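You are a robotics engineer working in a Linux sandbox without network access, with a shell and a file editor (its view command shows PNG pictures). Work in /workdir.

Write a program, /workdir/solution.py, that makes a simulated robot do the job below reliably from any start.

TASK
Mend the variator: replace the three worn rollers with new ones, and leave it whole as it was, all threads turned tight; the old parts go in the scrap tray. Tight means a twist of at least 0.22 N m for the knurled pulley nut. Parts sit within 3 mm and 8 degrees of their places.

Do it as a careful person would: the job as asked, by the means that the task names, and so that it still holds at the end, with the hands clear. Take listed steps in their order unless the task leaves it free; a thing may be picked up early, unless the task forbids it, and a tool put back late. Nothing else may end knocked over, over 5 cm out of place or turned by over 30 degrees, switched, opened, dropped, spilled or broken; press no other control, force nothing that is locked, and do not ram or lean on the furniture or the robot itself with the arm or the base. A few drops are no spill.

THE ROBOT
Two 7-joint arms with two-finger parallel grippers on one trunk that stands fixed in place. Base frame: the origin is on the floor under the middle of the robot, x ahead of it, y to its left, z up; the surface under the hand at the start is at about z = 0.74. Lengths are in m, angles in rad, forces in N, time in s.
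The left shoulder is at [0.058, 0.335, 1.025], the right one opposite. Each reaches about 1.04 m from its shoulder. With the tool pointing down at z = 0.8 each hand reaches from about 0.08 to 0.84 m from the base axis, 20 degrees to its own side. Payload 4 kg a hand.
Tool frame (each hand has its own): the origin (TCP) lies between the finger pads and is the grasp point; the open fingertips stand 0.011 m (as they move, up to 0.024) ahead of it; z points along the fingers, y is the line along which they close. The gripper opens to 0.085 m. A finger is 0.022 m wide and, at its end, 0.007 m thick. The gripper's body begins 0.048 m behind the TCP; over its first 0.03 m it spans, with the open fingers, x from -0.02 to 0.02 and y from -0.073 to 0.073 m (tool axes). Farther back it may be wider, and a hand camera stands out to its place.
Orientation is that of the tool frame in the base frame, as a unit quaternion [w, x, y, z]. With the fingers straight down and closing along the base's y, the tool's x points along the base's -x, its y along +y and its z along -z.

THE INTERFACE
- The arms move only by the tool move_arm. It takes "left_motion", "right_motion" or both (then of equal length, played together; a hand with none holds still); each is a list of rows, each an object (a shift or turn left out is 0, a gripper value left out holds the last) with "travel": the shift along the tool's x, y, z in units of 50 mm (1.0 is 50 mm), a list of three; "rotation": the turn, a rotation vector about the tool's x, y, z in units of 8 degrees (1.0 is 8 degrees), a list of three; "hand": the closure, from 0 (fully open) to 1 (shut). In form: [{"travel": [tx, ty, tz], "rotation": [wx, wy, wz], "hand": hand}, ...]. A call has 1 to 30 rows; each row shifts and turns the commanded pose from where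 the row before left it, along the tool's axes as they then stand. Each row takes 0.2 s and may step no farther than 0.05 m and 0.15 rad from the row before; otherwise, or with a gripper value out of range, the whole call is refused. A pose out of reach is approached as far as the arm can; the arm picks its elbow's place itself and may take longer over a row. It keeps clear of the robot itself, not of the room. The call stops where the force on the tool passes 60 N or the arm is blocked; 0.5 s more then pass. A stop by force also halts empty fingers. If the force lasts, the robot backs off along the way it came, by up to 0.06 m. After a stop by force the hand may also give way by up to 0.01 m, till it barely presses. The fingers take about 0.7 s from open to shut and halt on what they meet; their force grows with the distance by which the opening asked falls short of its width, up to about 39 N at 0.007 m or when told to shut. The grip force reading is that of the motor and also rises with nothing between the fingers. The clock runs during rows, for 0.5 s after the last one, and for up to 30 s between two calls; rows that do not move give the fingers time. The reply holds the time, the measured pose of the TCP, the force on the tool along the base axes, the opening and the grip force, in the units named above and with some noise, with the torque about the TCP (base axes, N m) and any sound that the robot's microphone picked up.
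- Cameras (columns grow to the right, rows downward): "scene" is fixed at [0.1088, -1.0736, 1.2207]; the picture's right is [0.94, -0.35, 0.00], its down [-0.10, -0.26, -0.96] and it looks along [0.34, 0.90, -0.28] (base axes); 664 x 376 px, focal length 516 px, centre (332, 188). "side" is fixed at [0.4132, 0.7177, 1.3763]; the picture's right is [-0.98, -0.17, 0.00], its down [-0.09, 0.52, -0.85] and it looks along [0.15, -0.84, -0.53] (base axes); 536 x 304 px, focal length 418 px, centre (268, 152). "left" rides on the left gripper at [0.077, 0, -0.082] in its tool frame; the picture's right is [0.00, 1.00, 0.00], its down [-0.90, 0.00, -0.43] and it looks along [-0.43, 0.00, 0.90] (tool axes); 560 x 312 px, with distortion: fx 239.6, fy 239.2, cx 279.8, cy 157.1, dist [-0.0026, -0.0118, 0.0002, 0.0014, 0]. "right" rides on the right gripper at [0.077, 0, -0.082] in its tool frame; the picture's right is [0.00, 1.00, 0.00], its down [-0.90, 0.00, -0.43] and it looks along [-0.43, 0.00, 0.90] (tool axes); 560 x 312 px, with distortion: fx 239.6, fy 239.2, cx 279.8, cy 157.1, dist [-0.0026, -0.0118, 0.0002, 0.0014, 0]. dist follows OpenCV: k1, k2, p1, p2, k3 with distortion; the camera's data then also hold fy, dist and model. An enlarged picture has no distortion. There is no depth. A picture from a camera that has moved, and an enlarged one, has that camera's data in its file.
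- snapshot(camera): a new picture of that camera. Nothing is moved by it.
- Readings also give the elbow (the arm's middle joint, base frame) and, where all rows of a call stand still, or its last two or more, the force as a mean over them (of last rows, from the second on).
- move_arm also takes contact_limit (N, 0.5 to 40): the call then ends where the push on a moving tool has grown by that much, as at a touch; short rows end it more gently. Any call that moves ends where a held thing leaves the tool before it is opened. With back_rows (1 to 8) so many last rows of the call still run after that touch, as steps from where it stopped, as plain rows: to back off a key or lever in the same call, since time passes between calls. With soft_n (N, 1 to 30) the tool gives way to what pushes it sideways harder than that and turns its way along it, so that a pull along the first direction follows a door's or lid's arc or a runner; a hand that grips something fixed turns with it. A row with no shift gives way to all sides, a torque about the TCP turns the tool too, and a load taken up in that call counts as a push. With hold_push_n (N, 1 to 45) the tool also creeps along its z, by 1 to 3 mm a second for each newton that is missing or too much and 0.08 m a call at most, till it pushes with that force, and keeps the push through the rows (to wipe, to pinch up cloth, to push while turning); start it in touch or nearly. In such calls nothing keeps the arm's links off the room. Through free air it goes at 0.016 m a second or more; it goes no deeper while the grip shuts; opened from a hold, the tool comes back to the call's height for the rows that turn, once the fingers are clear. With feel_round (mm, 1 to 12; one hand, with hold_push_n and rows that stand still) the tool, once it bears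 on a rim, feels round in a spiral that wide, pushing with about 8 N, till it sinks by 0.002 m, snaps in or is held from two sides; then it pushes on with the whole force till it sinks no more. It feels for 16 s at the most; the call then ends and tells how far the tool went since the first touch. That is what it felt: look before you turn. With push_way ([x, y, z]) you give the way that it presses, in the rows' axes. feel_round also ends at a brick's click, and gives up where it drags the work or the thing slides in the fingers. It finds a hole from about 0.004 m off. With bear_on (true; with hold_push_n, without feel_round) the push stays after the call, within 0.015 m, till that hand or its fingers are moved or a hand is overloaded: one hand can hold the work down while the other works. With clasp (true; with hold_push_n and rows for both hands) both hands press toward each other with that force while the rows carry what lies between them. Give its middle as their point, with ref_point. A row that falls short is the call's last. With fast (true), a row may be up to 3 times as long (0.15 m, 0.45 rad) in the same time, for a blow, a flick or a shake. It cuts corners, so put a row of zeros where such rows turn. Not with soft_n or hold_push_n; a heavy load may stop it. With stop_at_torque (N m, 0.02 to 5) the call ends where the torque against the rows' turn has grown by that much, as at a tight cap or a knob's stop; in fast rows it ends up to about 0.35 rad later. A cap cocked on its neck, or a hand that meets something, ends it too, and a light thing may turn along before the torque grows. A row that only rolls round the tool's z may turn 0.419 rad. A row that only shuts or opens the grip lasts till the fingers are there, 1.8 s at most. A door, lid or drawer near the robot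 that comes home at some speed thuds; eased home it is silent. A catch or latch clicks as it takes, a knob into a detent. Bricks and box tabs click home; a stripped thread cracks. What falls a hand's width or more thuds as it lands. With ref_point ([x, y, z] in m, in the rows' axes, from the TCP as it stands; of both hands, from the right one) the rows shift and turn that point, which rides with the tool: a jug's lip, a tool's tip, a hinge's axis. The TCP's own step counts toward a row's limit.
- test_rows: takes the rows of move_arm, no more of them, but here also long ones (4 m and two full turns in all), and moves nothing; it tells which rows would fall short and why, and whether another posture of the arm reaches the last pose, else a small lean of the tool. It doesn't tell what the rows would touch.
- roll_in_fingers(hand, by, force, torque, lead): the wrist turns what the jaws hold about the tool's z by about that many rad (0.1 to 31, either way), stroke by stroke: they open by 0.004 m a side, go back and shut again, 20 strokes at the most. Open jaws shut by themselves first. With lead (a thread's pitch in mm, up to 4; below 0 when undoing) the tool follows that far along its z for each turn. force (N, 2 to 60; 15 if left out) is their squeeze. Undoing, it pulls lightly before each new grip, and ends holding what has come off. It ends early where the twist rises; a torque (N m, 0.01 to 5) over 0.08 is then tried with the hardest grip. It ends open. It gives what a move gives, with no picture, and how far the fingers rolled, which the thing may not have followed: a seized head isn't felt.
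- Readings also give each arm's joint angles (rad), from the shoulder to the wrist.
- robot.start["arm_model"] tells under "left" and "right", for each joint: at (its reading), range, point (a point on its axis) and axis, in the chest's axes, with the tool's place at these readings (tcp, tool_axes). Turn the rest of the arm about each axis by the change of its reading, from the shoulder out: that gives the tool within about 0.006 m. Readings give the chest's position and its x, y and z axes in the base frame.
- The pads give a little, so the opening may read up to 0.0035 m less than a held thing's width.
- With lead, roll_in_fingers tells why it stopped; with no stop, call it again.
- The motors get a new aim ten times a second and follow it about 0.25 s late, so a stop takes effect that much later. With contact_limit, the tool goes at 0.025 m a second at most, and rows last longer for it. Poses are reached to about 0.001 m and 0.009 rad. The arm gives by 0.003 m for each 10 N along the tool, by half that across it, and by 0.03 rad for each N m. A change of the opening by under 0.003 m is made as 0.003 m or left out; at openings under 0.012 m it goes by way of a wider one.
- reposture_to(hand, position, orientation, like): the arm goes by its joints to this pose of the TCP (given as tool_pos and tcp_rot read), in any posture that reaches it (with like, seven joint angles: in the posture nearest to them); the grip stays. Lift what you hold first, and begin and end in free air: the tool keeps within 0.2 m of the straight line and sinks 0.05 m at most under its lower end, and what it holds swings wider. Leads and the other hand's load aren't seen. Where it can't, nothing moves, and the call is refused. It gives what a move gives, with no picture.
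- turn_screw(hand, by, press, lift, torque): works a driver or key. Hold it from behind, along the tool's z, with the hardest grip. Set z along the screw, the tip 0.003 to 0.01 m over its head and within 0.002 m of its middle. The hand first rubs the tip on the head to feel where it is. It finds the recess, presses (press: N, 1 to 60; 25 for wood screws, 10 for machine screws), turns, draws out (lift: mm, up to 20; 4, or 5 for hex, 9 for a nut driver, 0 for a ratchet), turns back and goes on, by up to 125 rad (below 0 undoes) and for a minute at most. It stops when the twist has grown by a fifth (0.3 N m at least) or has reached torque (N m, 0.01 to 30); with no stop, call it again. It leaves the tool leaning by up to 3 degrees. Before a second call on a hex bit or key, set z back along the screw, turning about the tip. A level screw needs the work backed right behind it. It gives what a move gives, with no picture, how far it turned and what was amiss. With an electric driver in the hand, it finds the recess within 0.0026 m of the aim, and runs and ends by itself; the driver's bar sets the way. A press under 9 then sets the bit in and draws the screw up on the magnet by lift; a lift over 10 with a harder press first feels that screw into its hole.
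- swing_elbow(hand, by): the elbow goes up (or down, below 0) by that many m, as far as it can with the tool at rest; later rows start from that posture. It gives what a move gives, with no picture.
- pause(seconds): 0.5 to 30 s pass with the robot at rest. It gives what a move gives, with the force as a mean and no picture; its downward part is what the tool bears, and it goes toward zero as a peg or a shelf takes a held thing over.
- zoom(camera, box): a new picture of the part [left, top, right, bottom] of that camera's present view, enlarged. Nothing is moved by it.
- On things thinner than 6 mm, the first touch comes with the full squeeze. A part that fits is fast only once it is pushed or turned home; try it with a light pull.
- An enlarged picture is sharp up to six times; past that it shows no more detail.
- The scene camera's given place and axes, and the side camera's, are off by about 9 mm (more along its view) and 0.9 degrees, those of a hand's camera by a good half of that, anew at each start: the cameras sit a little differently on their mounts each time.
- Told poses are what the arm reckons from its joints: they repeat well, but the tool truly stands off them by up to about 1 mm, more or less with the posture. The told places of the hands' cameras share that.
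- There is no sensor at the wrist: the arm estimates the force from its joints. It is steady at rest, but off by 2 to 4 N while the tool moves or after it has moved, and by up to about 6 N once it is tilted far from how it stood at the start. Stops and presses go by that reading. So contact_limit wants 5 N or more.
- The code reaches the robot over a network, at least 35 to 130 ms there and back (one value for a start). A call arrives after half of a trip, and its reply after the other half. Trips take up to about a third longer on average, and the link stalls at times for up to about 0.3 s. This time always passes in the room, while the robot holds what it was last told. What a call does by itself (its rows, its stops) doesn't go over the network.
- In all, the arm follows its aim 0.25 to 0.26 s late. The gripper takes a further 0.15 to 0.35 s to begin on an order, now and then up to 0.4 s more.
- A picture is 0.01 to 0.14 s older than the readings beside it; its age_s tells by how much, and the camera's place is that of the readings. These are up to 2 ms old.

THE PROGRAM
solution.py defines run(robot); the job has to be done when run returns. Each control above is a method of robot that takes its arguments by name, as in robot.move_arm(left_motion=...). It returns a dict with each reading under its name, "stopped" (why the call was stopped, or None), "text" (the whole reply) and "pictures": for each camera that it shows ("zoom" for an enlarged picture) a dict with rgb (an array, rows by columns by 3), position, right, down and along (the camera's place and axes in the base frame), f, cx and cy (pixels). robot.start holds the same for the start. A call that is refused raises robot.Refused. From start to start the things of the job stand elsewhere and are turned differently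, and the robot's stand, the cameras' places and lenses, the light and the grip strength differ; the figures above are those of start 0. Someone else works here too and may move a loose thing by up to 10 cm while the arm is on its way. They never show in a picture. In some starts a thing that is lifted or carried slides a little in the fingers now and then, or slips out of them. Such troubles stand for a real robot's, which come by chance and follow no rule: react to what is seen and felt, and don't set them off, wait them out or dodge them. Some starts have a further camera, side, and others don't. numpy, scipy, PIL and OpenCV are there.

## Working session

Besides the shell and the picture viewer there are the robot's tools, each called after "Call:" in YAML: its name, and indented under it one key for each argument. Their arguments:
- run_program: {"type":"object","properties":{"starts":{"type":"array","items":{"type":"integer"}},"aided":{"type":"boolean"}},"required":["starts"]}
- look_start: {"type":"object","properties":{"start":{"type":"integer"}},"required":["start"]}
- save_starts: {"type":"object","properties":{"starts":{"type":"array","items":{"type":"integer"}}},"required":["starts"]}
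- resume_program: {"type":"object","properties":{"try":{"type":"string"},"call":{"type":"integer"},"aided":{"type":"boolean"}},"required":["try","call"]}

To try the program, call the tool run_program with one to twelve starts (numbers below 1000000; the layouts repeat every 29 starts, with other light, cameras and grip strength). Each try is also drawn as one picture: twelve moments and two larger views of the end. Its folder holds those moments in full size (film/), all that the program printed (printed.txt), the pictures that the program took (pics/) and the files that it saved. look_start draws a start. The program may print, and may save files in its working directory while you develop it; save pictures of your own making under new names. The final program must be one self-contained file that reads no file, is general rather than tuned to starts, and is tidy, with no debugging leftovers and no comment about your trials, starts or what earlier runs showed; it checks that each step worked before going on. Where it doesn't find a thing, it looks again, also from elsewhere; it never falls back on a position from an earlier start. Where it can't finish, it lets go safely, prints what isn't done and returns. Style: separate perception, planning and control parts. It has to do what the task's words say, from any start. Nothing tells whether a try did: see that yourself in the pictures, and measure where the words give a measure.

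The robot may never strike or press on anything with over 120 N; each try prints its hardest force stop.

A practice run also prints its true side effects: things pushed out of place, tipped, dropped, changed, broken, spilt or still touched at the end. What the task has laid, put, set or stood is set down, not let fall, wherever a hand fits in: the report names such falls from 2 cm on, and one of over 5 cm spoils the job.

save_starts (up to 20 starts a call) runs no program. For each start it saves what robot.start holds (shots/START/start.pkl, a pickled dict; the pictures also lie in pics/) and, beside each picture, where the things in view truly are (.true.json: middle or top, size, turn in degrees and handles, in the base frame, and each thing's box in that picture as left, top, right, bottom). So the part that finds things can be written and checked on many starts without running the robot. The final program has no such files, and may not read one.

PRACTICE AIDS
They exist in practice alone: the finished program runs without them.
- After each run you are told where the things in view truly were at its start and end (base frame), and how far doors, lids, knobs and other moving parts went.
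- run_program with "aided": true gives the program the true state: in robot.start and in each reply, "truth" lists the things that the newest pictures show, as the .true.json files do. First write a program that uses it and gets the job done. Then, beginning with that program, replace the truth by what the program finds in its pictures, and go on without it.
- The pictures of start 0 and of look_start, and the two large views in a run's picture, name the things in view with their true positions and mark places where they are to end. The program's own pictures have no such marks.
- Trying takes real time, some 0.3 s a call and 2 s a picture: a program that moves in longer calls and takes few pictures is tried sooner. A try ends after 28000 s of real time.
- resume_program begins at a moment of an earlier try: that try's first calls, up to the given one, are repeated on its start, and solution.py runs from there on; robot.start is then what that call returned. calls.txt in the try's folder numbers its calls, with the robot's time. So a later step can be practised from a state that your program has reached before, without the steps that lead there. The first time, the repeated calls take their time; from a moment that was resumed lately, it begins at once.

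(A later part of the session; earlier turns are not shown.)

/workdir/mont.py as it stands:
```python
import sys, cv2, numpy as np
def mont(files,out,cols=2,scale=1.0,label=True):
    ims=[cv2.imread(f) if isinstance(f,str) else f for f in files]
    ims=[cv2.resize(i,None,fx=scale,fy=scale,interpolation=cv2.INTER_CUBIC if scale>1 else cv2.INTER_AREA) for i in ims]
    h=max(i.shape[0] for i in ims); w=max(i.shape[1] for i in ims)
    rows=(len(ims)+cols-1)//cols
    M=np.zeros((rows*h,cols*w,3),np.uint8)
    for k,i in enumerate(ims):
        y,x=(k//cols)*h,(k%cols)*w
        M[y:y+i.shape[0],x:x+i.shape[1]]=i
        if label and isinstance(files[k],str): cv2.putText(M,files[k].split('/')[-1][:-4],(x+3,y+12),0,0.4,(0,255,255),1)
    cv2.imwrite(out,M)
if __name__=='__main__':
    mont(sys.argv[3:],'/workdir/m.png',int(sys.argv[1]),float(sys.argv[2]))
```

```bash
cd /workdir && for f in x1 x2 x3 x4; do echo "== $f"; cat $f.py | head -60; done; cat dv.py; cat tp.py
```

```text
== x1


def EXPERIMENT(robot):
    job = Job(robot)
    job.find_variator()
    hand, scene = job.hand, job.scene
    hand.open(0.045)
    try:
        job.survey()
    except Trouble:
        pass
    for roller in list(job.spare_rollers()):
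        try:
            job.measure(hand, roller)
        except Trouble:
            pass
    hand.travel(job.over_axis("nut").hover)
    job.sight_in(scene.seat("plate").p, 0.075)
    job.hover_over_nut()
    for opening in (0.085, 0.045, 0.023):
        hand.open(opening)
        hand.send([{}, {}])
        _log("fingers", opening, hand.opening, _fmt(hand.look(hand.tool([0, 0, 0.01]), 0.012 + opening * 0.3)))
== x2
def EXPERIMENT(robot):
    job = Job(robot)
    job.find_variator()
    hand, scene = job.hand, job.scene
    seat = scene.seat("nut")
    radial = heading(hand.reach.azimuth(seat.p))
    axes = np.stack([radial, np.cross(UP, radial), UP], 1)
    def shot(tag):
        v = hand.look(scene.seat("plate").p, 0.07)
        out = []
        for sp in ([0.003, 0.003, 0, 0, 0, 0.01], [0.003, 0.003, 0.003, 0, 0, 0.01], [0.003, 0.003, 0.003, 0.03, 0.03, 0.01]):
            o = NUT_OUTLINE.on(PLATE_OUTLINE, HUB_TOP)
            g = scene.seat("plate")
            p = fit_outline([v], o, g, sp)
            out.append(np.round((p.p - g.p) @ axes * 1000, 1))
        print(tag, f"z{hand.tool.p[2]:.3f}", *out, np.round(p.R[:, 2] @ axes * 1000)[:2], np.round(hand.tool.R[:, 2] @ axes * 1000)[:2], f"{agreement([v], o, p):.2f}")
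    hand.open(0.05)
    for tw in (np.pi, 1.6):
        def at(z):
            return Pose([*seat.p[:2], z], attitude(hand.reach.facing(seat.p, tw)))
        hand.travel(at(0.92)); shot(f"tw{tw:.1f} travel")
        for z in (0.90, 0.88, 0.86):
            hand.slide(at(z)); shot("down")
        for z in (0.88, 0.90):
            hand.slide(at(z)); shot("up")
        hand.touch(at(0.86), 0.003); shot("touch")
        hand.slide(at(0.89))
        hand.slide(at(0.89).shifted(-0.04 * radial)); hand.slide(at(0.89)); shot("outward")
        hand.slide(at(0.89).shifted(0.02 * radial)); hand.slide(at(0.89)); shot("inward")
    _S["brief"].clear()
== x3
def EXPERIMENT(robot):
    job = Job(robot)
    job.find_variator(); job.survey(); job.take_off_nut(); job.put_aside(job.hand)
    hand, scene = job.hand, job.scene
    seat = scene.seat("plate")
    def shot(tag):
        v = hand.look(hand.tool([0, 0, 0.028]), 0.065, at_load=True)
        g = Pose.upright([*seat.p[:2], max(seat.p[2], hand.tool.p[2] - 0.0285) if hand.held else seat.p[2]], seat.yaw)
        p, _ = match_outline(v, PLATE_OUTLINE, g, 0.006, depths=(-0.003, 0, 0.003))
        p = fit_outline([v], PLATE_OUTLINE, p, [0.003, 0.003, 0.003, 0.03, 0.03, 0.02])
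        l = v.tool.inverse() @ p
        print(tag, "in tool", np.round(l.p * 1000, 1), np.round(l.R[:2, 2] * 1000), "seat", np.round((p.p - seat.p) * 1000, 1), round(wrapped(p.yaw - seat.yaw, 2 * np.pi / 3), 3), f"{agreement([v], PLATE_OUTLINE, p):.2f}", hand.readings[hand.side + "_contact_force"])
        return l
    grasp = job.over_axis("plate")
    hand.open(grasp.opening); hand.travel(grasp.hover); shot("hover")
    hand.arrive(grasp.tool); shot("open")
    hand.grip(Part("plate", seat), grasp.width); scene.fitted.remove("plate"); shot("gripped")
    hand.touch(hand.tool.shifted(0.004 * UP)); shot("up4")
    hand.touch(hand.tool.shifted(0.02 * UP)); shot("up24")
    hand.touch(hand.tool.shifted(0.02 * UP)); shot("up44")
    def report(tag):
        r = hand.readings
        print("  ", tag, f"t{r['time']:.0f}", np.round((hand.tool.p - goal.p) * 1000, 1), round(wrapped(hand.tool.yaw - goal.yaw), 3), r[hand.side + "_contact_force"], [l[:160] for l in r["text"].split("\n") if not l.startswith(("left_", "right_", "chest", "time", "truth"))])
    for nudge in ([0] * 6, [0.002, 0, 0, 0, 0, 0], [0, 0.002, 0, 0, 0, 0.04], [-0.002, -0.002, 0, 0, 0, -0.04]):
        hand.held.pose = shot("held")
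        goal = Pose.upright(seat.p, seat.yaw) @ hand.held.pose.inverse()
        aim = goal.nudged(np.array(nudge, float), goal.R)
        hand.slide(aim.shifted(0.034 * UP))
        hand.touch(aim.shifted(-0.002 * UP)); report(f"touch {nudge}")
        if hand.tool.p[2] - goal.p[2] > 0.012:
            hand.send([{}] * 3, hold_push_n=8, feel_round=4); report("feel")
        if hand.tool.p[2] - goal.p[2] > 0.004:
            hand.send([{"rotation": [0, 0, w]} for w in [0.1] * 5 + [-0.1] * 10 + [0.1] * 5], hold_push_n=6, soft_n=5); report("rock")
        shot("end")
        hand.touch(hand.tool.shifted((goal.p[2] + 0.044 - hand.tool.p[2]) * UP), 0.003)
    _S["brief"].clear()
== x4
import numpy as np, cv2
def run(robot):
    def show(tag,r):
        tr=[t for t in r.get('truth',[]) if 'plate' in t['name'] and 'centre' in t]
        print(tag,r['left_tool_pos'],r['left_tcp_rot'],'F',r['left_contact_force'],'o',r['left_grip_width'],(r['stopped'] or '')[:50],[(t['centre'],t['yaw'],t['tilt']) for t in tr])
        return r['left_tool_pos'][2]<0.846
    r=robot.pause(seconds=0.5); show('start',r)
    robot.zoom(camera='left',box=[150,0,410,145]); robot.zoom(camera='left',box=[330,100,560,228])
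    r=robot.move_arm(left_motion=[{}]*5,hold_push_n=8)
    if show('push',r): return
    robot.zoom(camera='left',box=[150,0,410,145])
    r=robot.move_arm(left_motion=[{}]*3,hold_push_n=8,feel_round=2); print(r['text'][-200:])
    if show('feel',r): return
    r=robot.move_arm(left_motion=[{'hand':0.55},{},{},{}]); show('open',r)
    robot.zoom(camera='left',box=[150,0,410,145])
# offline access to the views of a dev run
import pickle, json, sys
from mont import mont
exec(open('/workdir/src/a_geom.py').read()+open('/workdir/src/b_percep.py').read()+open('/workdir/src/c_plan.py').read())
np.set_printoptions(precision=4,suppress=True,linewidth=170)
class Run:
    def __init__(s,d):
        s.d='/workdir/runs/'+d; s.k=pickle.load(open(s.d+'/views.pkl','rb')); s.meta={v['n']:v for v in s.k['views']}
        s.eyes={}
        import glob; s.files=dict(zip([v['n'] for v in s.k['views']],sorted(glob.glob(s.d+'/pics/*_zoom.png'),key=lambda f:int(f.split('/')[-1].split('_')[0]))))
        for side,e in s.k['eyes'].items():
            eye=Eye.__new__(Eye); eye.told_mount=Pose(*e['mount']); eye.bench_colour=e['colour']; eye.f=e['f']; eye.centre=e['centre']; eye.size=e['size']; eye.calibrated=True
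            last=[v for v in s.k['views'] if v['side']==side][-1]; eye.error=Pose(*last['error']); eye.fingers=Pose(last.get('fingers',[0,0,0])); s.eyes[side]=eye
        s.variator=Pose(*s.k['variator']) if s.k['variator'] else None
    def pic(s,n):
        j=json.load(open(s.files[n][:-3]+'json')); j=j.get('camera',j)
        p={k:(np.array(v) if isinstance(v,list) else v) for k,v in j.items()}; p['rgb']=cv2.imread(s.files[n])[...,::-1]; return p
    def view(s,n):
        m=s.meta[n]; p=s.pic(n); e=s.eyes[m['side']]; v=View(p,e,m['tcp'] if 'tcp' in m else (camera_pose(p)@e.told_mount.inverse()).p,m['opening']); v.rgb=p['rgb']; v.n=n; v.truth=m['truth']
        v.held=m['held'] and Part(m['held'][0],Pose(*m['held'][1:])); return v
def draw(v,outline=None,pose=None,k=2,solids=()):
    im=cv2.resize(v.rgb[...,::-1].copy(),None,fx=k,fy=k,interpolation=cv2.INTER_CUBIC)
    if outline is not None:
        e=find_edges(v,outline,pose,3); px=v.project(pose(e[0])); err=((px-e[1])*e[2]).sum(1)
        tol=max(1.0,0.0004/v.pixel_size(pose.p))
        for p,g,x in zip(px,e[3],err): cv2.circle(im,tuple(((p+.5)*k-.5).round().astype(int).tolist()),1,(0,255,0) if g and abs(x)<tol else (0,0,255) if g else (255,0,255),-1)
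    for so in solids: cv2.polylines(im,[cv2.convexHull(((v.project(so.corners())+.5)*k-.5).round().astype(np.int32))],True,(0,255,255),1)
    cv2.putText(im,str(v.n),(3,14),0,.5,(0,255,255),1)
    return im
from dv import *
import time
st=pickle.load(open('shots/0/start.pkl','rb'))
def planner(scene,side='left'):
    reach=Reach(st['arm_model'][side],Pose(st['chest position'],np.array(st['chest axes']).T))
    return Planner(scene,reach,Run('023_start0').eyes['left'])
def axis(p,z):
    z=unit(np.array(z)); x=unit(np.cross(z,[1,0.1,0])); return Pose(p,np.stack([x,np.cross(z,x),z],1))
def mk(run,ch):
    s=Scene(); s.variator=Run(run).variator; s.bench_z=s.variator.p[2]; s.fitted=[]; s.channels=ch; return s
if __name__=='__main__':
  for run,p,z in (('023_start0',(0.6613,0.0224,0.8025),(-0.717,0.004,0.697)),('023_start1',(0.6339,0.1492,0.8028),(-0.287,0.498,0.819))):
    s=mk(run,None)
    i=min(range(6),key=lambda i:apart(s.slot(i).p,p)); 
    ys=[j for j in range(6) if abs(wrapped(s.variator.yaw+SLOT_ANGLES[j]-np.pi/2,2*np.pi/3))<.1]
    s.channels=['sound roller' if j in ys else None for j in range(6)]
    part=Part('new roller',axis(p,z)); s.parts=[part]; pl=planner(s); t=time.time(); g=pl.any_grasp(part)
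    print(run,g and (g.tool.p,np.degrees(g.tool.yaw),g.tool.tilt,g.opening,g.cost,g.tool.local(p),pl.room(line(g.hover,g.tool,.016),g.opening,but=part)),time.time()-t)
import re
def full(run):
    """the scene at the end of a run, from its log"""
    s=mk(run,['new roller','sound roller']*3); L=open(f'runs/{run}/log.txt').read()
    m=cv2.imread(f'runs/{run}/map.png')>0; s.bare,s.seen,s.cradles=m[...,0],m[...,1],m[...,2]; s.to_cradles=s.distance_map(s.cradles)
    p,y=re.findall(r'tray P\(([^|]*)\|y([-\d.]+)',L)[-1]; s.tray=Pose.upright(np.array(p.split(','),float),np.radians(float(y)))
    s.leaflet=Solid.box([0,-.5,0],[.3,.5,.33]).at(Pose(np.array(re.findall(r'leaflet \[([^]]*)\]',L)[-1].split(),float),rotation([0,np.pi/2-LEAFLET_SLOPE,0])))
    return s,L
```

```bash
cd /workdir && sed -n 1,470p src/b_percep.py
```

```text
# ======================================================================================
# Perception: pictures, colours, and fits of the known shapes to them
# ======================================================================================

class Eye:
    """A hand camera: its told mount, the error of that mount, and the bench's colour in it.

    fingers is where the camera shows the real tool, from the told one.
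    """

    def __init__(self, picture, tool):
        self.told_mount = tool.inverse() @ camera_pose(picture)
        self.error, self.fingers = Pose(), Pose()
        self.calibrated = False
        self.size = np.array(picture["rgb"].shape[1::-1], float)
        self.f, self.centre = picture["f"], np.array([picture["cx"], picture["cy"]])
        self.bench_colour = commonest_colour(picture["rgb"])

    @property
    def mount(self):
        return self.fingers.inverse() @ self.told_mount

    def box_round(self, tool, point, radius):
        """The part of the present view that shows a ball round the point."""
        q = (tool @ self.mount @ self.error).local(point)
        slant = np.linalg.norm(q) / q[2]
        half = self.size / 2 * np.clip(2 * self.f * radius * slant / q[2] / self.size[1], 0.2, 1)
        middle = np.clip(self.centre + self.f * q[:2] / q[2], half, self.size - half)
        return [float(v) for v in (*(middle - half), *(middle + half))]


def camera_pose(picture):
    u, _, vt = np.linalg.svd(np.stack([picture["right"], picture["down"], picture["along"]], 1))
    return Pose(picture["position"], u @ vt)


def commonest_colour(rgb):
    """The colour of the bench, which fills most of a hand camera's picture."""
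    pixels = cv2.blur(rgb.astype(np.float32), (5, 5))[::4, ::4].reshape(-1, 3) + 4
    pixels = pixels[pixels[:, 1] > 45]
    hue = np.log(pixels[:, ::2] / pixels[:, 1:2])
    counts, u, v = np.histogram2d(*hue.T, bins=np.arange(-1, 1, 0.02))
    i, j = np.unravel_index(np.argmax(ndimage.gaussian_filter(counts, 1)), counts.shape)
    return np.median(pixels[np.linalg.norm(hue - [u[i] + 0.01, v[j] + 0.01], axis=1) < 0.05], 0)


class View:
    """One undistorted picture of a hand camera. Colours are taken relative to the bench's."""

    def __init__(self, picture, eye, tcp, opening):
        """The camera's place is reckoned from the told TCP, which is what the arm is steered by."""
        told_tool = Pose(tcp, camera_pose(picture).R @ eye.told_mount.R.T)
        self.eye, self.opening = eye, opening
        self.told, self.tool = told_tool @ eye.told_mount, told_tool @ eye.fingers
        self.f, self.centre = picture["f"], np.array([picture["cx"], picture["cy"]]) - 0.5
        self.image = (cv2.GaussianBlur(picture["rgb"].astype(np.float32), (0, 0), 0.9) + 4) / eye.bench_colour
        self.shape, self.glare = self.image.shape[:2], picture["rgb"][..., 1] > 225
        log = np.log(self.image)
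        self.red, self.blue, self.light = log[..., 0] - log[..., 1], log[..., 2] - log[..., 1], log[..., 1]
        self.hidden = self.cover(placed(finger_solids(opening), self.tool), 0.001 if eye.calibrated else 0.007)

    @property
    def camera(self):
        return self.told @ self.eye.error

    def project(self, points, camera=None):
        q = (camera or self.camera).local(points)
        return q[..., :2] / np.maximum(q[..., 2:], 0.005) * self.f + self.centre

    def on_level(self, pixel, z):
        """Where the ray through a pixel meets the level z, or None if it does not go down."""
        camera = self.camera
        ray = camera.R @ [*((pixel - self.centre) / self.f), 1]
        return camera.p + ray * (z - camera.p[2]) / ray[2] if ray[2] < -0.1 else None

    def pixel_size(self, point):
        return self.camera.local(point)[2] / self.f

    def steep(self, points):
        """Whether the camera looks down on the points steeply enough to place them."""
        sight = points - self.camera.p
        return apart(sight, [0, 0]) < -1.3 * sight[..., 2]

    def cover(self, solids, margin=0.0):
        """The pixels that the solids take up."""
        mask = np.zeros(self.shape, np.uint8)
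        for solid in solids:
            pixels = np.clip(self.project(solid.corners(margin)), -9999, 9999)
            cv2.fillConvexPoly(mask, cv2.convexHull(pixels.round().astype(np.int32)), 1)
        return mask > 0

    def hide(self, solids, margin=0.001):
        self.hidden |= self.cover(solids, margin)

    def read(self, image, points):
        """The image's values at the points; zero outside the picture."""
        x, y = np.moveaxis(self.project(points).round().astype(int), -1, 0)
        inside = (x >= 0) & (x < self.shape[1]) & (y >= 0) & (y < self.shape[0])
        return image[y * inside, x * inside] * inside

    def with_glare(self, mask):
        """The mask together with the glare that borders on it or cuts through it."""
        mask = ndimage.binary_closing(ndimage.binary_opening(mask), iterations=round(self.f / 120))
        return ndimage.binary_propagation(mask, mask=ndimage.binary_dilation(self.glare, iterations=2) | mask)

    def colour(self, name):
        """The pixels that have the colour of the named stuff."""
        red, blue, light = self.red, self.blue, self.light
        grey = (abs(red + 0.12) < 0.13) & (abs(blue - 0.14) < 0.16) & (blue - red > 0.11)
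        brassy = blue + 1.5 * red < -0.17
        return ~self.hidden & {
            "bench": lambda: (np.hypot(red, blue) < 0.075) & (light > -0.9),
            "foot": lambda: (abs(red + 0.45) < 0.17) & (abs(blue - 0.35) < 0.15),
            "tray": lambda: (red > 0.45) & (blue < 0.3),
            "cradle": lambda: (abs(red - 0.1) < 0.1) & (abs(blue + 0.24) < 0.13) & ~brassy,
            "paper": lambda: grey & (light > 0.1),
            "plate": lambda: grey,
            "core": lambda: (blue + 1.5 * red < -0.1) & (blue < 0.05) | self.glare,
            "nut": lambda: self.with_glare(brassy & (abs(red) < 0.25) & (abs(blue + 0.5) < 0.4)),
            "sound roller": lambda: blue < -0.65,
            "new roller": lambda: (blue > 0.5) & (red < -0.25),
            "worn roller": lambda: grey & (light < -0.2),
            "dark": lambda: (np.hypot(red, blue) < 0.25) & (light < -0.65),
            "scrap": lambda: (abs(red) < 0.3) & (abs(blue - 0.13) < 0.25),
        }[name]()

    def stuff(self, kind):
        """The pixels that may show a roller of the kind or the nut, with its core."""
        mask = self.colour(kind) | self.colour("dark") & (kind == "worn roller")
        return ndimage.binary_fill_holes(ndimage.binary_closing(ndimage.binary_opening(mask)))


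def blobs(mask, least=6):
    """The connected pieces of a mask, each as an array of pixels (x, y)."""
    labels, _ = ndimage.label(mask, np.ones((3, 3)))
    pieces = []
    for number, (rows, columns) in enumerate(ndimage.find_objects(labels), 1):
        y, x = np.nonzero(labels[rows, columns] == number)
        if len(x) >= least:
            pieces.append(np.stack([x + columns.start, y + rows.start], 1))
    return pieces


def solve(misfit, spread, softness, rounds=6, start=None):
    """Robust least squares for a small step; spread is each unknown's prior range (0 fixes it)."""
    spread = np.array(spread, float)
    step, free = np.zeros(len(spread)) if start is None else start * (spread > 0), np.flatnonzero(spread)
    for _ in range(rounds):
        errors = misfit(step)
        slopes = np.stack([(misfit(step + 1e-5 * np.eye(len(step))[i]) - errors) / 1e-5 for i in free], 1)
        weighted = slopes.T / (softness ** 2 + errors ** 2)
        prior = spread[free] ** -2.0
        step[free] -= np.linalg.solve(weighted @ slopes + np.diag(prior), weighted @ errors + prior * step[free])
    return step


# ---- Outlines: parts known by their edges ---------------------------------------------

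class Outline:
    """Sample points on a part's level edges, and the discs on its axis that can hide them.

    A row of edges holds a point, its outward direction and its side: 1 if it shows only on the side
    away from the camera, -1 only on the near side, 0 on both.
    """

    def __init__(self, edges, discs):
        self.edges, self.discs = np.vstack(edges), np.array(discs, float).reshape(-1, 2)

    def on(self, other, height):
        """This outline standing on another one at the given height."""
        return Outline([other.edges, self.edges + np.eye(7)[2] * height],
                       np.vstack([other.discs, self.discs + [0, height]]))

    def facing(self, camera):
        """The points that the part itself does not hide from the camera, and the edges' directions there."""
        points, outward, side = self.edges[:, :3], self.edges[:, 3:6], self.edges[:, 6]
        rays = camera - points
        keep = side * (unit(rays) * outward).sum(1) < 0.03
        for radius, z in self.discs:
            crossing = points + rays * ((z - points[:, 2]) / rays[:, 2])[:, None]
            keep &= (points[:, 2] > z - 1e-4) | (np.hypot(crossing[:, 0], crossing[:, 1]) > radius + 0.0008)
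        return points[keep], np.cross(UP, outward[keep])

    def seen(self, view, pose):
        """The points in sight, in the part's frame, with their pixels and the edges' normals there."""
        points, along = self.facing(pose.local(view.camera.p))
        keep = view.read(~view.hidden, pose(points))
        points, along = points[keep], along[keep]
        pixels = view.project(pose(points))
        tangents = unit(view.project(pose(points + 1e-4 * along)) - pixels)
        return points, pixels, tangents[:, ::-1] * [1, -1]


class TwoSided(Outline):
    """An outline that is another one from below."""

    def __init__(self, top, underside):
        super().__init__([top.edges], top.discs)
        self.underside = underside

    def facing(self, camera):
        return super().facing(camera) if camera[2] > 0 else self.underside.facing(camera)


class DrumOutline(Outline):
    """The edges of a roller or the nut, any way up: its silhouette, and the core in the end that shows."""

    def __init__(self, kind, core):
        self.solid, self.core = PART_SOLIDS[kind][0], core

    def facing(self, camera):
        (radius, _, half), camera = self.solid.half, camera - self.solid.pose.p
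        end, graze = np.copysign(half, camera[2]), np.arccos(radius / max(radius, np.hypot(*camera[:2])))
        near_rim, far_rim = circle(radius, end, 40), circle(radius, -end, 40)
        flank = near_rim[:, 3:6] @ heading(bearing(camera)) > np.cos(graze)
        rims = np.vstack([near_rim[flank != (abs(camera[2]) > half)], far_rim[flank],
                          circle(self.core, end, 16)[:16 * (abs(unit(camera)[2]) > 0.35)]])
        count = round(9 * np.hypot(*unit(camera)[:2]))
        sides = [radius * heading(bearing(camera) + s * graze) + half * ((2 * i + 1) / count - 1) * UP
                 for s in (-1, 1) for i in range(count)]
        return (np.vstack([rims[:, :3], *sides]) + self.solid.pose.p,
                np.vstack([np.cross(UP, rims[:, 3:6]), *[UP] * len(sides)]))


def circle(radius, z, count, side=0, centre=(0, 0), start=0.0):
    angles = start + np.arange(count) * 2 * np.pi / count
    return np.array([[*(radius * heading(a) + [*centre, z]), *heading(a), side] for a in angles])


def straight(start, end, z, count, yaw, side=0):
    """An edge from start to end, with the outside on its right, turned by yaw about the axis."""
    frame, start, end = Pose.upright(z * UP, yaw), np.array([*start, 0]), np.array([*end, 0])
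    outward = frame.R @ np.cross(unit(end - start), UP)
    return np.array([[*frame(start + (end - start) * (i + 0.5) / count), *outward, side] for i in range(count)])


def plate_outline():
    rim = np.vstack([circle(PLATE_R, PLATE_TOP, 72, 1), circle(PLATE_R, 0, 72, -1)])
    between_slides = abs(wrapped(np.arctan2(rim[:, 1], rim[:, 0]), 2 * np.pi / 3)) > 0.17
    corners = [(SLIDE_TO, SLIDE_HALF), (SLIDE_FROM, SLIDE_HALF), (SLIDE_FROM, -SLIDE_HALF), (SLIDE_TO, -SLIDE_HALF)]
    slides = [straight(a, b, z, 5, yaw, side) for yaw in POST_ANGLES for a, b in zip(corners, corners[1:])
              for z, side in ((SLIDE_TOP, 1), (PLATE_TOP, -1))]
    top = Outline([rim[between_slides], circle(HUB_R, HUB_TOP, 24), circle(BORE_R, HUB_TOP, 24), *slides],
                  [(PLATE_R, 0), (PLATE_R, PLATE_TOP), (HUB_R, HUB_TOP)])
    return TwoSided(top, Outline([circle(PLATE_R, 0, 72, 1), circle(PLATE_R, PLATE_TOP, 72, -1),
                                  circle(BORE_R, 0, 36)], []))


def dish_outline():
    foot = [straight((FOOT_HALF, -0.065), (FOOT_HALF, 0.065), z, 16, k * np.pi / 2, side)
            for k in range(4) for z, side in ((FOOT_TOP, 1), (0, -1))]
    bolts = [circle(BOLT_R, BOLT_TOP, 6, 0, (x * BOLT_AT, y * BOLT_AT), np.pi / 6)
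             for x, y in product((-1, 1), repeat=2)]
    return Outline([*foot, *bolts, circle(RIM_R, RIM_TOP, 60)], [(RIM_R, RIM_TOP - 0.002), (RIM_R, RIM_BOTTOM)])


def inside_outline():
    walls = [straight((start, s * y), (0.055, s * y), WALL_TOP, 5, yaw)
             for yaw in SLOT_ANGLES for s in (-1, 1) for start, y in ((0.026, WALL_OUTER), (0.04, WALL_INNER))]
    return Outline([circle(RIM_INNER_R, RIM_TOP, 60), circle(BOSS_R, BOSS_TOP, 20), circle(STUD_R, STUD_TOP, 20),
                    *walls], [(SHAFT_R, NUT_SEAT), (STUD_R, STUD_TOP)])


PLATE_OUTLINE = plate_outline()
PLATE_RINGS = Outline([circle(PLATE_R, PLATE_TOP, 48), circle(HUB_R, HUB_TOP, 16), circle(BORE_R, HUB_TOP, 16)], [])
NUT_OUTLINE = Outline([circle(NUT_R, NUT_TOP, 48), circle(NUT_HOLE_R, NUT_TOP, 32)],
                      [(NUT_R, 0.0005), (NUT_R, NUT_TOP)])
FLAT_OUTLINES = {"nut": NUT_OUTLINE, "plate": PLATE_OUTLINE}
DRUM_OUTLINES = {kind: DrumOutline(kind, core)
                 for kind, core in (("nut", NUT_HOLE_R), ("new roller", CORE_R), ("worn roller", CORE_R))}
OPEN_OUTLINE = inside_outline().on(dish_outline(), 0)
COVERED_OUTLINE = PLATE_OUTLINE.on(dish_outline(), BOSS_TOP)
WHOLE_OUTLINE = NUT_OUTLINE.on(COVERED_OUTLINE, NUT_SEAT)


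@lru_cache(maxsize=4)
def edge_windows(view, coarse, span):
    """For each direction of an edge and each pixel of the coarsened picture: the edges' strength round that pixel."""
    image = cv2.resize(np.sqrt(view.image), None, fx=1 / coarse, fy=1 / coarse, interpolation=cv2.INTER_AREA)
    dx, dy = cv2.Sobel(image, -1, 1, 0) / 8, cv2.Sobel(image, -1, 0, 1) / 8
    across = np.array([np.linalg.norm(dx * np.cos(a) + dy * np.sin(a), axis=2) for a in np.arange(12) * np.pi / 12])
    strength = np.maximum(across - 1.5 * np.roll(across, 6, 0), 0)
    strength = ndimage.gaussian_filter(strength / (strength + 0.03), (0, 0.7, 0.7))
    return np.lib.stride_tricks.sliding_window_view(
        np.pad(strength, ((0, 0), (span, span + 1), (span, span + 1))), (2 * span + 1,) * 2, (1, 2))


def match_outline(view, outline, guess, reach, yaws=(0.0,), depths=(0.0,)):
    """Slides the outline over the picture; gives the pose that lies best on its edges, and a score."""
    coarse = round(max(1.0, reach / view.pixel_size(guess.p) / 24), 1)
    span = int(np.ceil(reach / view.pixel_size(guess.p) / coarse))
    windows = edge_windows(view, coarse, span)
    camera, best = view.camera, (0.0, guess)
    for yaw, depth in product(yaws, depths):
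        pose = Pose(guess.p + depth * unit(guess.p - camera.p), guess.R @ rotation(yaw * UP))
        _, pixels, normals = outline.seen(view, pose)
        if len(pixels) < 20:
            continue
        x, y = ((pixels + 0.5) / coarse).astype(int).T
        kind = np.round(np.arctan2(normals[:, 1], normals[:, 0]) / np.pi * len(windows)).astype(int) % len(windows)
        scores = windows[kind, y, x].mean(0)
        row, column = np.unravel_index(np.argmax(scores), scores.shape)
        if scores[row, column] > best[0]:
            shift = camera.R @ [column - span, row - span, 0] * coarse * view.pixel_size(pose.p)
            best = scores[row, column], pose.shifted(shift)
    return best[1], best[0]


def find_edges(view, outline, pose, span):
    """For the outline's points in sight: the points, the nearest strong edge, its normal, and if there is one."""
    points, pixels, normals = outline.seen(view, pose)
    steps = np.arange(-span - 0.5, span + 0.6, 0.5)
    lines = pixels[:, None] + normals[:, None] * steps[:, None]
    lines = np.stack([lines + k * normals[:, None, ::-1] * [1, -1] for k in (-1.2, 0, 1.2)])
    profiles = np.stack([ndimage.map_coordinates(view.image[..., c], [lines[..., 1], lines[..., 0]], order=1,
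                                                 mode="nearest").mean(0) for c in range(3)], -1)
    slope = np.linalg.norm(profiles[:, 2:] - profiles[:, :-2], axis=-1)
    peaks = (slope[:, 1:-1] >= slope[:, :-2]) & (slope[:, 1:-1] > slope[:, 2:])
    merit = peaks * np.sqrt(slope[:, 1:-1]) * np.exp(-(steps[2:-2] / span) ** 2)
    rows, i = np.arange(len(points)), np.argmax(merit, 1)
    before, top, after = slope[rows, i], slope[rows, i + 1], slope[rows, i + 2]
    offset = steps[i + 2] + 0.25 * np.clip((after - before) / np.maximum(2 * top - before - after, 1e-6), -2, 2)
    return points, pixels + normals * offset[:, None], normals, peaks[rows, i] & (top > 0.025)


def edge_misfit(view, edges, pose, camera=None):
    points, found, normals, good = edges
    return ((view.project(pose(points), camera) - found) * normals).sum(1)[good]


def agreement(views, outline, pose):
    """The share of the outline's points in sight that lie on an edge."""
    hits = total = 0
    for view in views:
        edges = find_edges(view, outline, pose, 3)
        hits += (abs(edge_misfit(view, edges, pose)) < max(1.0, 0.0004 / view.pixel_size(pose.p))).sum()
        total += len(edges[0])
    return hits / max(total, 30)


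def fit_outline(views, outline, guess, spread, start=None, axes=np.eye(3)):
    """Refines a pose on the pictures' edges. spread says how far it may be from the guess."""
    pose = start or guess
    for span in (6, 4, 3, 2.5):
        edges = [find_edges(view, outline, pose, span) for view in views]
        base = np.r_[(pose.p - guess.p) @ axes, rotation_vector(pose.R @ guess.R.T) @ axes]
        step = solve(lambda s: np.concatenate([edge_misfit(v, e, guess.nudged(s, axes)) for v, e in zip(views, edges)]),
                     spread, span / 3, start=base)
        pose = guess.nudged(step, axes)
    return pose


def calibrate(views, outline, sightings):
    """Finds the camera's true mount and the variator's pose from pictures of it from several sides.

    sightings are the variator's poses as each picture alone shows it. Gives the pose and its agreement.
    """
    eye = views[0].eye
    yaw = max(sightings, key=lambda pose: sum(np.cos(pose.yaw - other.yaw) for other in sightings)).yaw
    sightings = [pose @ Pose(R=rotation(round((yaw - pose.yaw) / np.pi * 2) * np.pi / 2 * UP)) for pose in sightings]
    edges = [find_edges(view, outline, pose, 3) for view, pose in zip(views, sightings)]
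    guess = Pose.upright([*np.mean([pose.p[:2] for pose in sightings], 0), BENCH_Z], yaw)
    spread = [0.05, 0.05, 0.0006, 0, 0, 0.1] + [0.008] * 3 + [0.012] * 3

    def misfit(step):
        pose, error = guess.nudged(step[:6]), Pose().nudged(step[6:])
        return np.concatenate([edge_misfit(v, e, pose, v.told @ error) for v, e in zip(views, edges)])

    step = None
    for softness in (20, 4, 2, 1.5, 1.5):
        step = solve(misfit, spread, softness, start=step)
        pose, eye.error = guess.nudged(step[:6]), Pose().nudged(step[6:])
        if softness < 4:
            edges = [find_edges(view, outline, pose, 3) for view in views]
    return pose, min(agreement([view], outline, pose) for view in views)


def spot_variator(view):
    """The likeliest place of the variator in a wide view, and its score. Its foot borders on bench, not on paper."""
    best, bench, paper = (None, 0.0), view.colour("bench"), view.colour("paper")
    for blob in blobs(ndimage.binary_dilation(view.colour("foot"), iterations=6), 400):
        middle, (x, y) = view.on_level(blob.mean(0), BENCH_Z + FOOT_TOP), blob.T
        if middle is None or not 0.2 < np.hypot(*middle[:2]) < 1.0 or bench[y, x].sum() < 2 * paper[y, x].sum() + 30:
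            continue
        guess = Pose([*middle[:2], BENCH_Z])
        pose, score = match_outline(view, WHOLE_OUTLINE, guess, 0.07, np.radians(np.arange(0, 90, 6)), (-0.01, 0.01))
        if score > best[1]:
            best = Pose.upright(view.on_level(view.project(pose.p), BENCH_Z), pose.yaw), score
    return best


def sight_variator(view, outline, guess):
    """The variator's pose as one near picture shows it, even if the camera's mount is off."""
    quarters = np.arange(4) * np.pi / 2
    rough, _ = match_outline(view, outline, guess, 0.045, np.add.outer(quarters, np.linspace(-0.08, 0.08, 5)).flat,
                             np.linspace(-0.024, 0.024, 5))
    poses = []
    for depth in np.linspace(-0.024, 0.024, 7):
        pose, _ = match_outline(view, outline, rough, 0.012, np.add.outer(quarters, (-0.03, 0, 0.03)).flat, [depth])
        poses.append(fit_outline([view], outline, pose, [0.01, 0.01, 0.01, 0.015, 0.015, 0.03]))
    return max(poses, key=lambda pose: agreement([view], outline, pose))


def sight_fingers(view):
    """Where the real tool stands from the one that the view was taken for; None if its fingertips do not show."""
    inner, tip = view.opening / 2 + 0.0002, Pose((fingertip(view.opening) - 0.0012) * UP)
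    outline = Outline([edge for s in (-1, 1) for edge in (
        straight((0.0087, s * (inner + 0.0015)), (0.0087, s * (inner + 0.006)), 0, 6, 0),
        straight((0.0067, s * inner), (-0.009, s * inner), 0, 12, 0))], [])
    view.hidden[:] = False
    guess = view.tool @ tip
    pose, _ = match_outline(view, outline, guess, 0.004, depths=np.linspace(-0.005, 0.005, 11))
    pose = fit_outline([view], outline, guess, [0.002, 0.002, 0.002, 0, 0, 0], pose, view.tool.R)
    return Pose(guess.local(pose.p)) if agreement([view], outline, pose) > 0.75 else None


def on_axis(view, kind, seat):
    """The pose of the nut or the plate on the shaft, where it can only rise and turn; None if it is not there."""
    outline, turn = FLAT_OUTLINES[kind], 0.02 * (kind == "plate")
    poses = [fit_outline([view], outline, seat.shifted(rise * UP), [0.0002, 0.0002, 0.003, 0, 0, turn])
             for rise in np.arange(0, 0.018, 0.002)]
    pose = max(poses, key=lambda p: agreement([view], outline, p))
    return Pose([*seat.p[:2], pose.p[2]], pose.R) if agreement([view], outline, pose) > 0.45 else None


# ---- Silhouettes: rollers and the tray, known by their colour --------------------------

DIRECTIONS = np.array([heading(a)[:2] for a in np.arange(32) * np.pi / 16])


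def silhouette(view, part):
    """The pixels of the part's colour round its place, or None."""
    radius = SIZE[part.kind] / view.pixel_size(part.middle)
    near = [blob for blob in blobs(ndimage.binary_opening(view.colour(part.kind)), 0.07 * radius ** 2)
            if np.linalg.norm(blob - view.project(part.middle), axis=1).min() < 0.8 * radius]
    return max(near, key=len) if near else None


def fit_silhouette(sightings, corners, guess, spread, axes=np.eye(3), directions=DIRECTIONS):
    """Fits a convex shape to its silhouettes, given as (view, pixels). Gives the pose and the misfit in metres."""
    extents = [(pixels @ directions.T).max(0) + 0.5 for _, pixels in sightings]

    def misfit(step):
        pose = guess.nudged(step[:6], axes)
        return np.concatenate([((view.project(pose(corners)) @ directions.T).max(0) - extent) * view.pixel_size(guess.p)
                               + step[6] for (view, _), extent in zip(sightings, extents)])

    step = solve(misfit, [*spread, 0.0004], 0.003, 4)
    step = solve(misfit, [*spread, 0.0004], 0.0006, 4, start=step)
    return guess.nudged(step[:6], axes), np.sqrt(np.mean(misfit(step) ** 2))


def lying(point, yaw):
    """The pose of a roller whose axis lies level, along yaw."""
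    return Pose(point, rotation(yaw * UP) @ rotation([0, np.pi / 2, 0]))


def fit_tray(view, bench_z):
    """The tray's pose if the picture shows all of it, else None."""
    for blob in blobs(ndimage.binary_closing(view.colour("tray"), iterations=2), 300):
        middle = view.on_level(blob.mean(0), bench_z + TRAY_TOP / 2)
        if middle is None or not 0.004 < len(blob) * view.pixel_size(middle) ** 2 < 0.02:
            continue
        pose, misfit = min((fit_silhouette([(view, blob)], TRAY_SOLID.corners(-0.001),
                                           Pose.upright([*middle[:2], bench_z], yaw), [0.05, 0.05, 0, 0, 0, 1])
                            for yaw in np.arange(4) * np.pi / 4), key=lambda fit: fit[1])
        if misfit < 0.003:
            return pose
    return None
```

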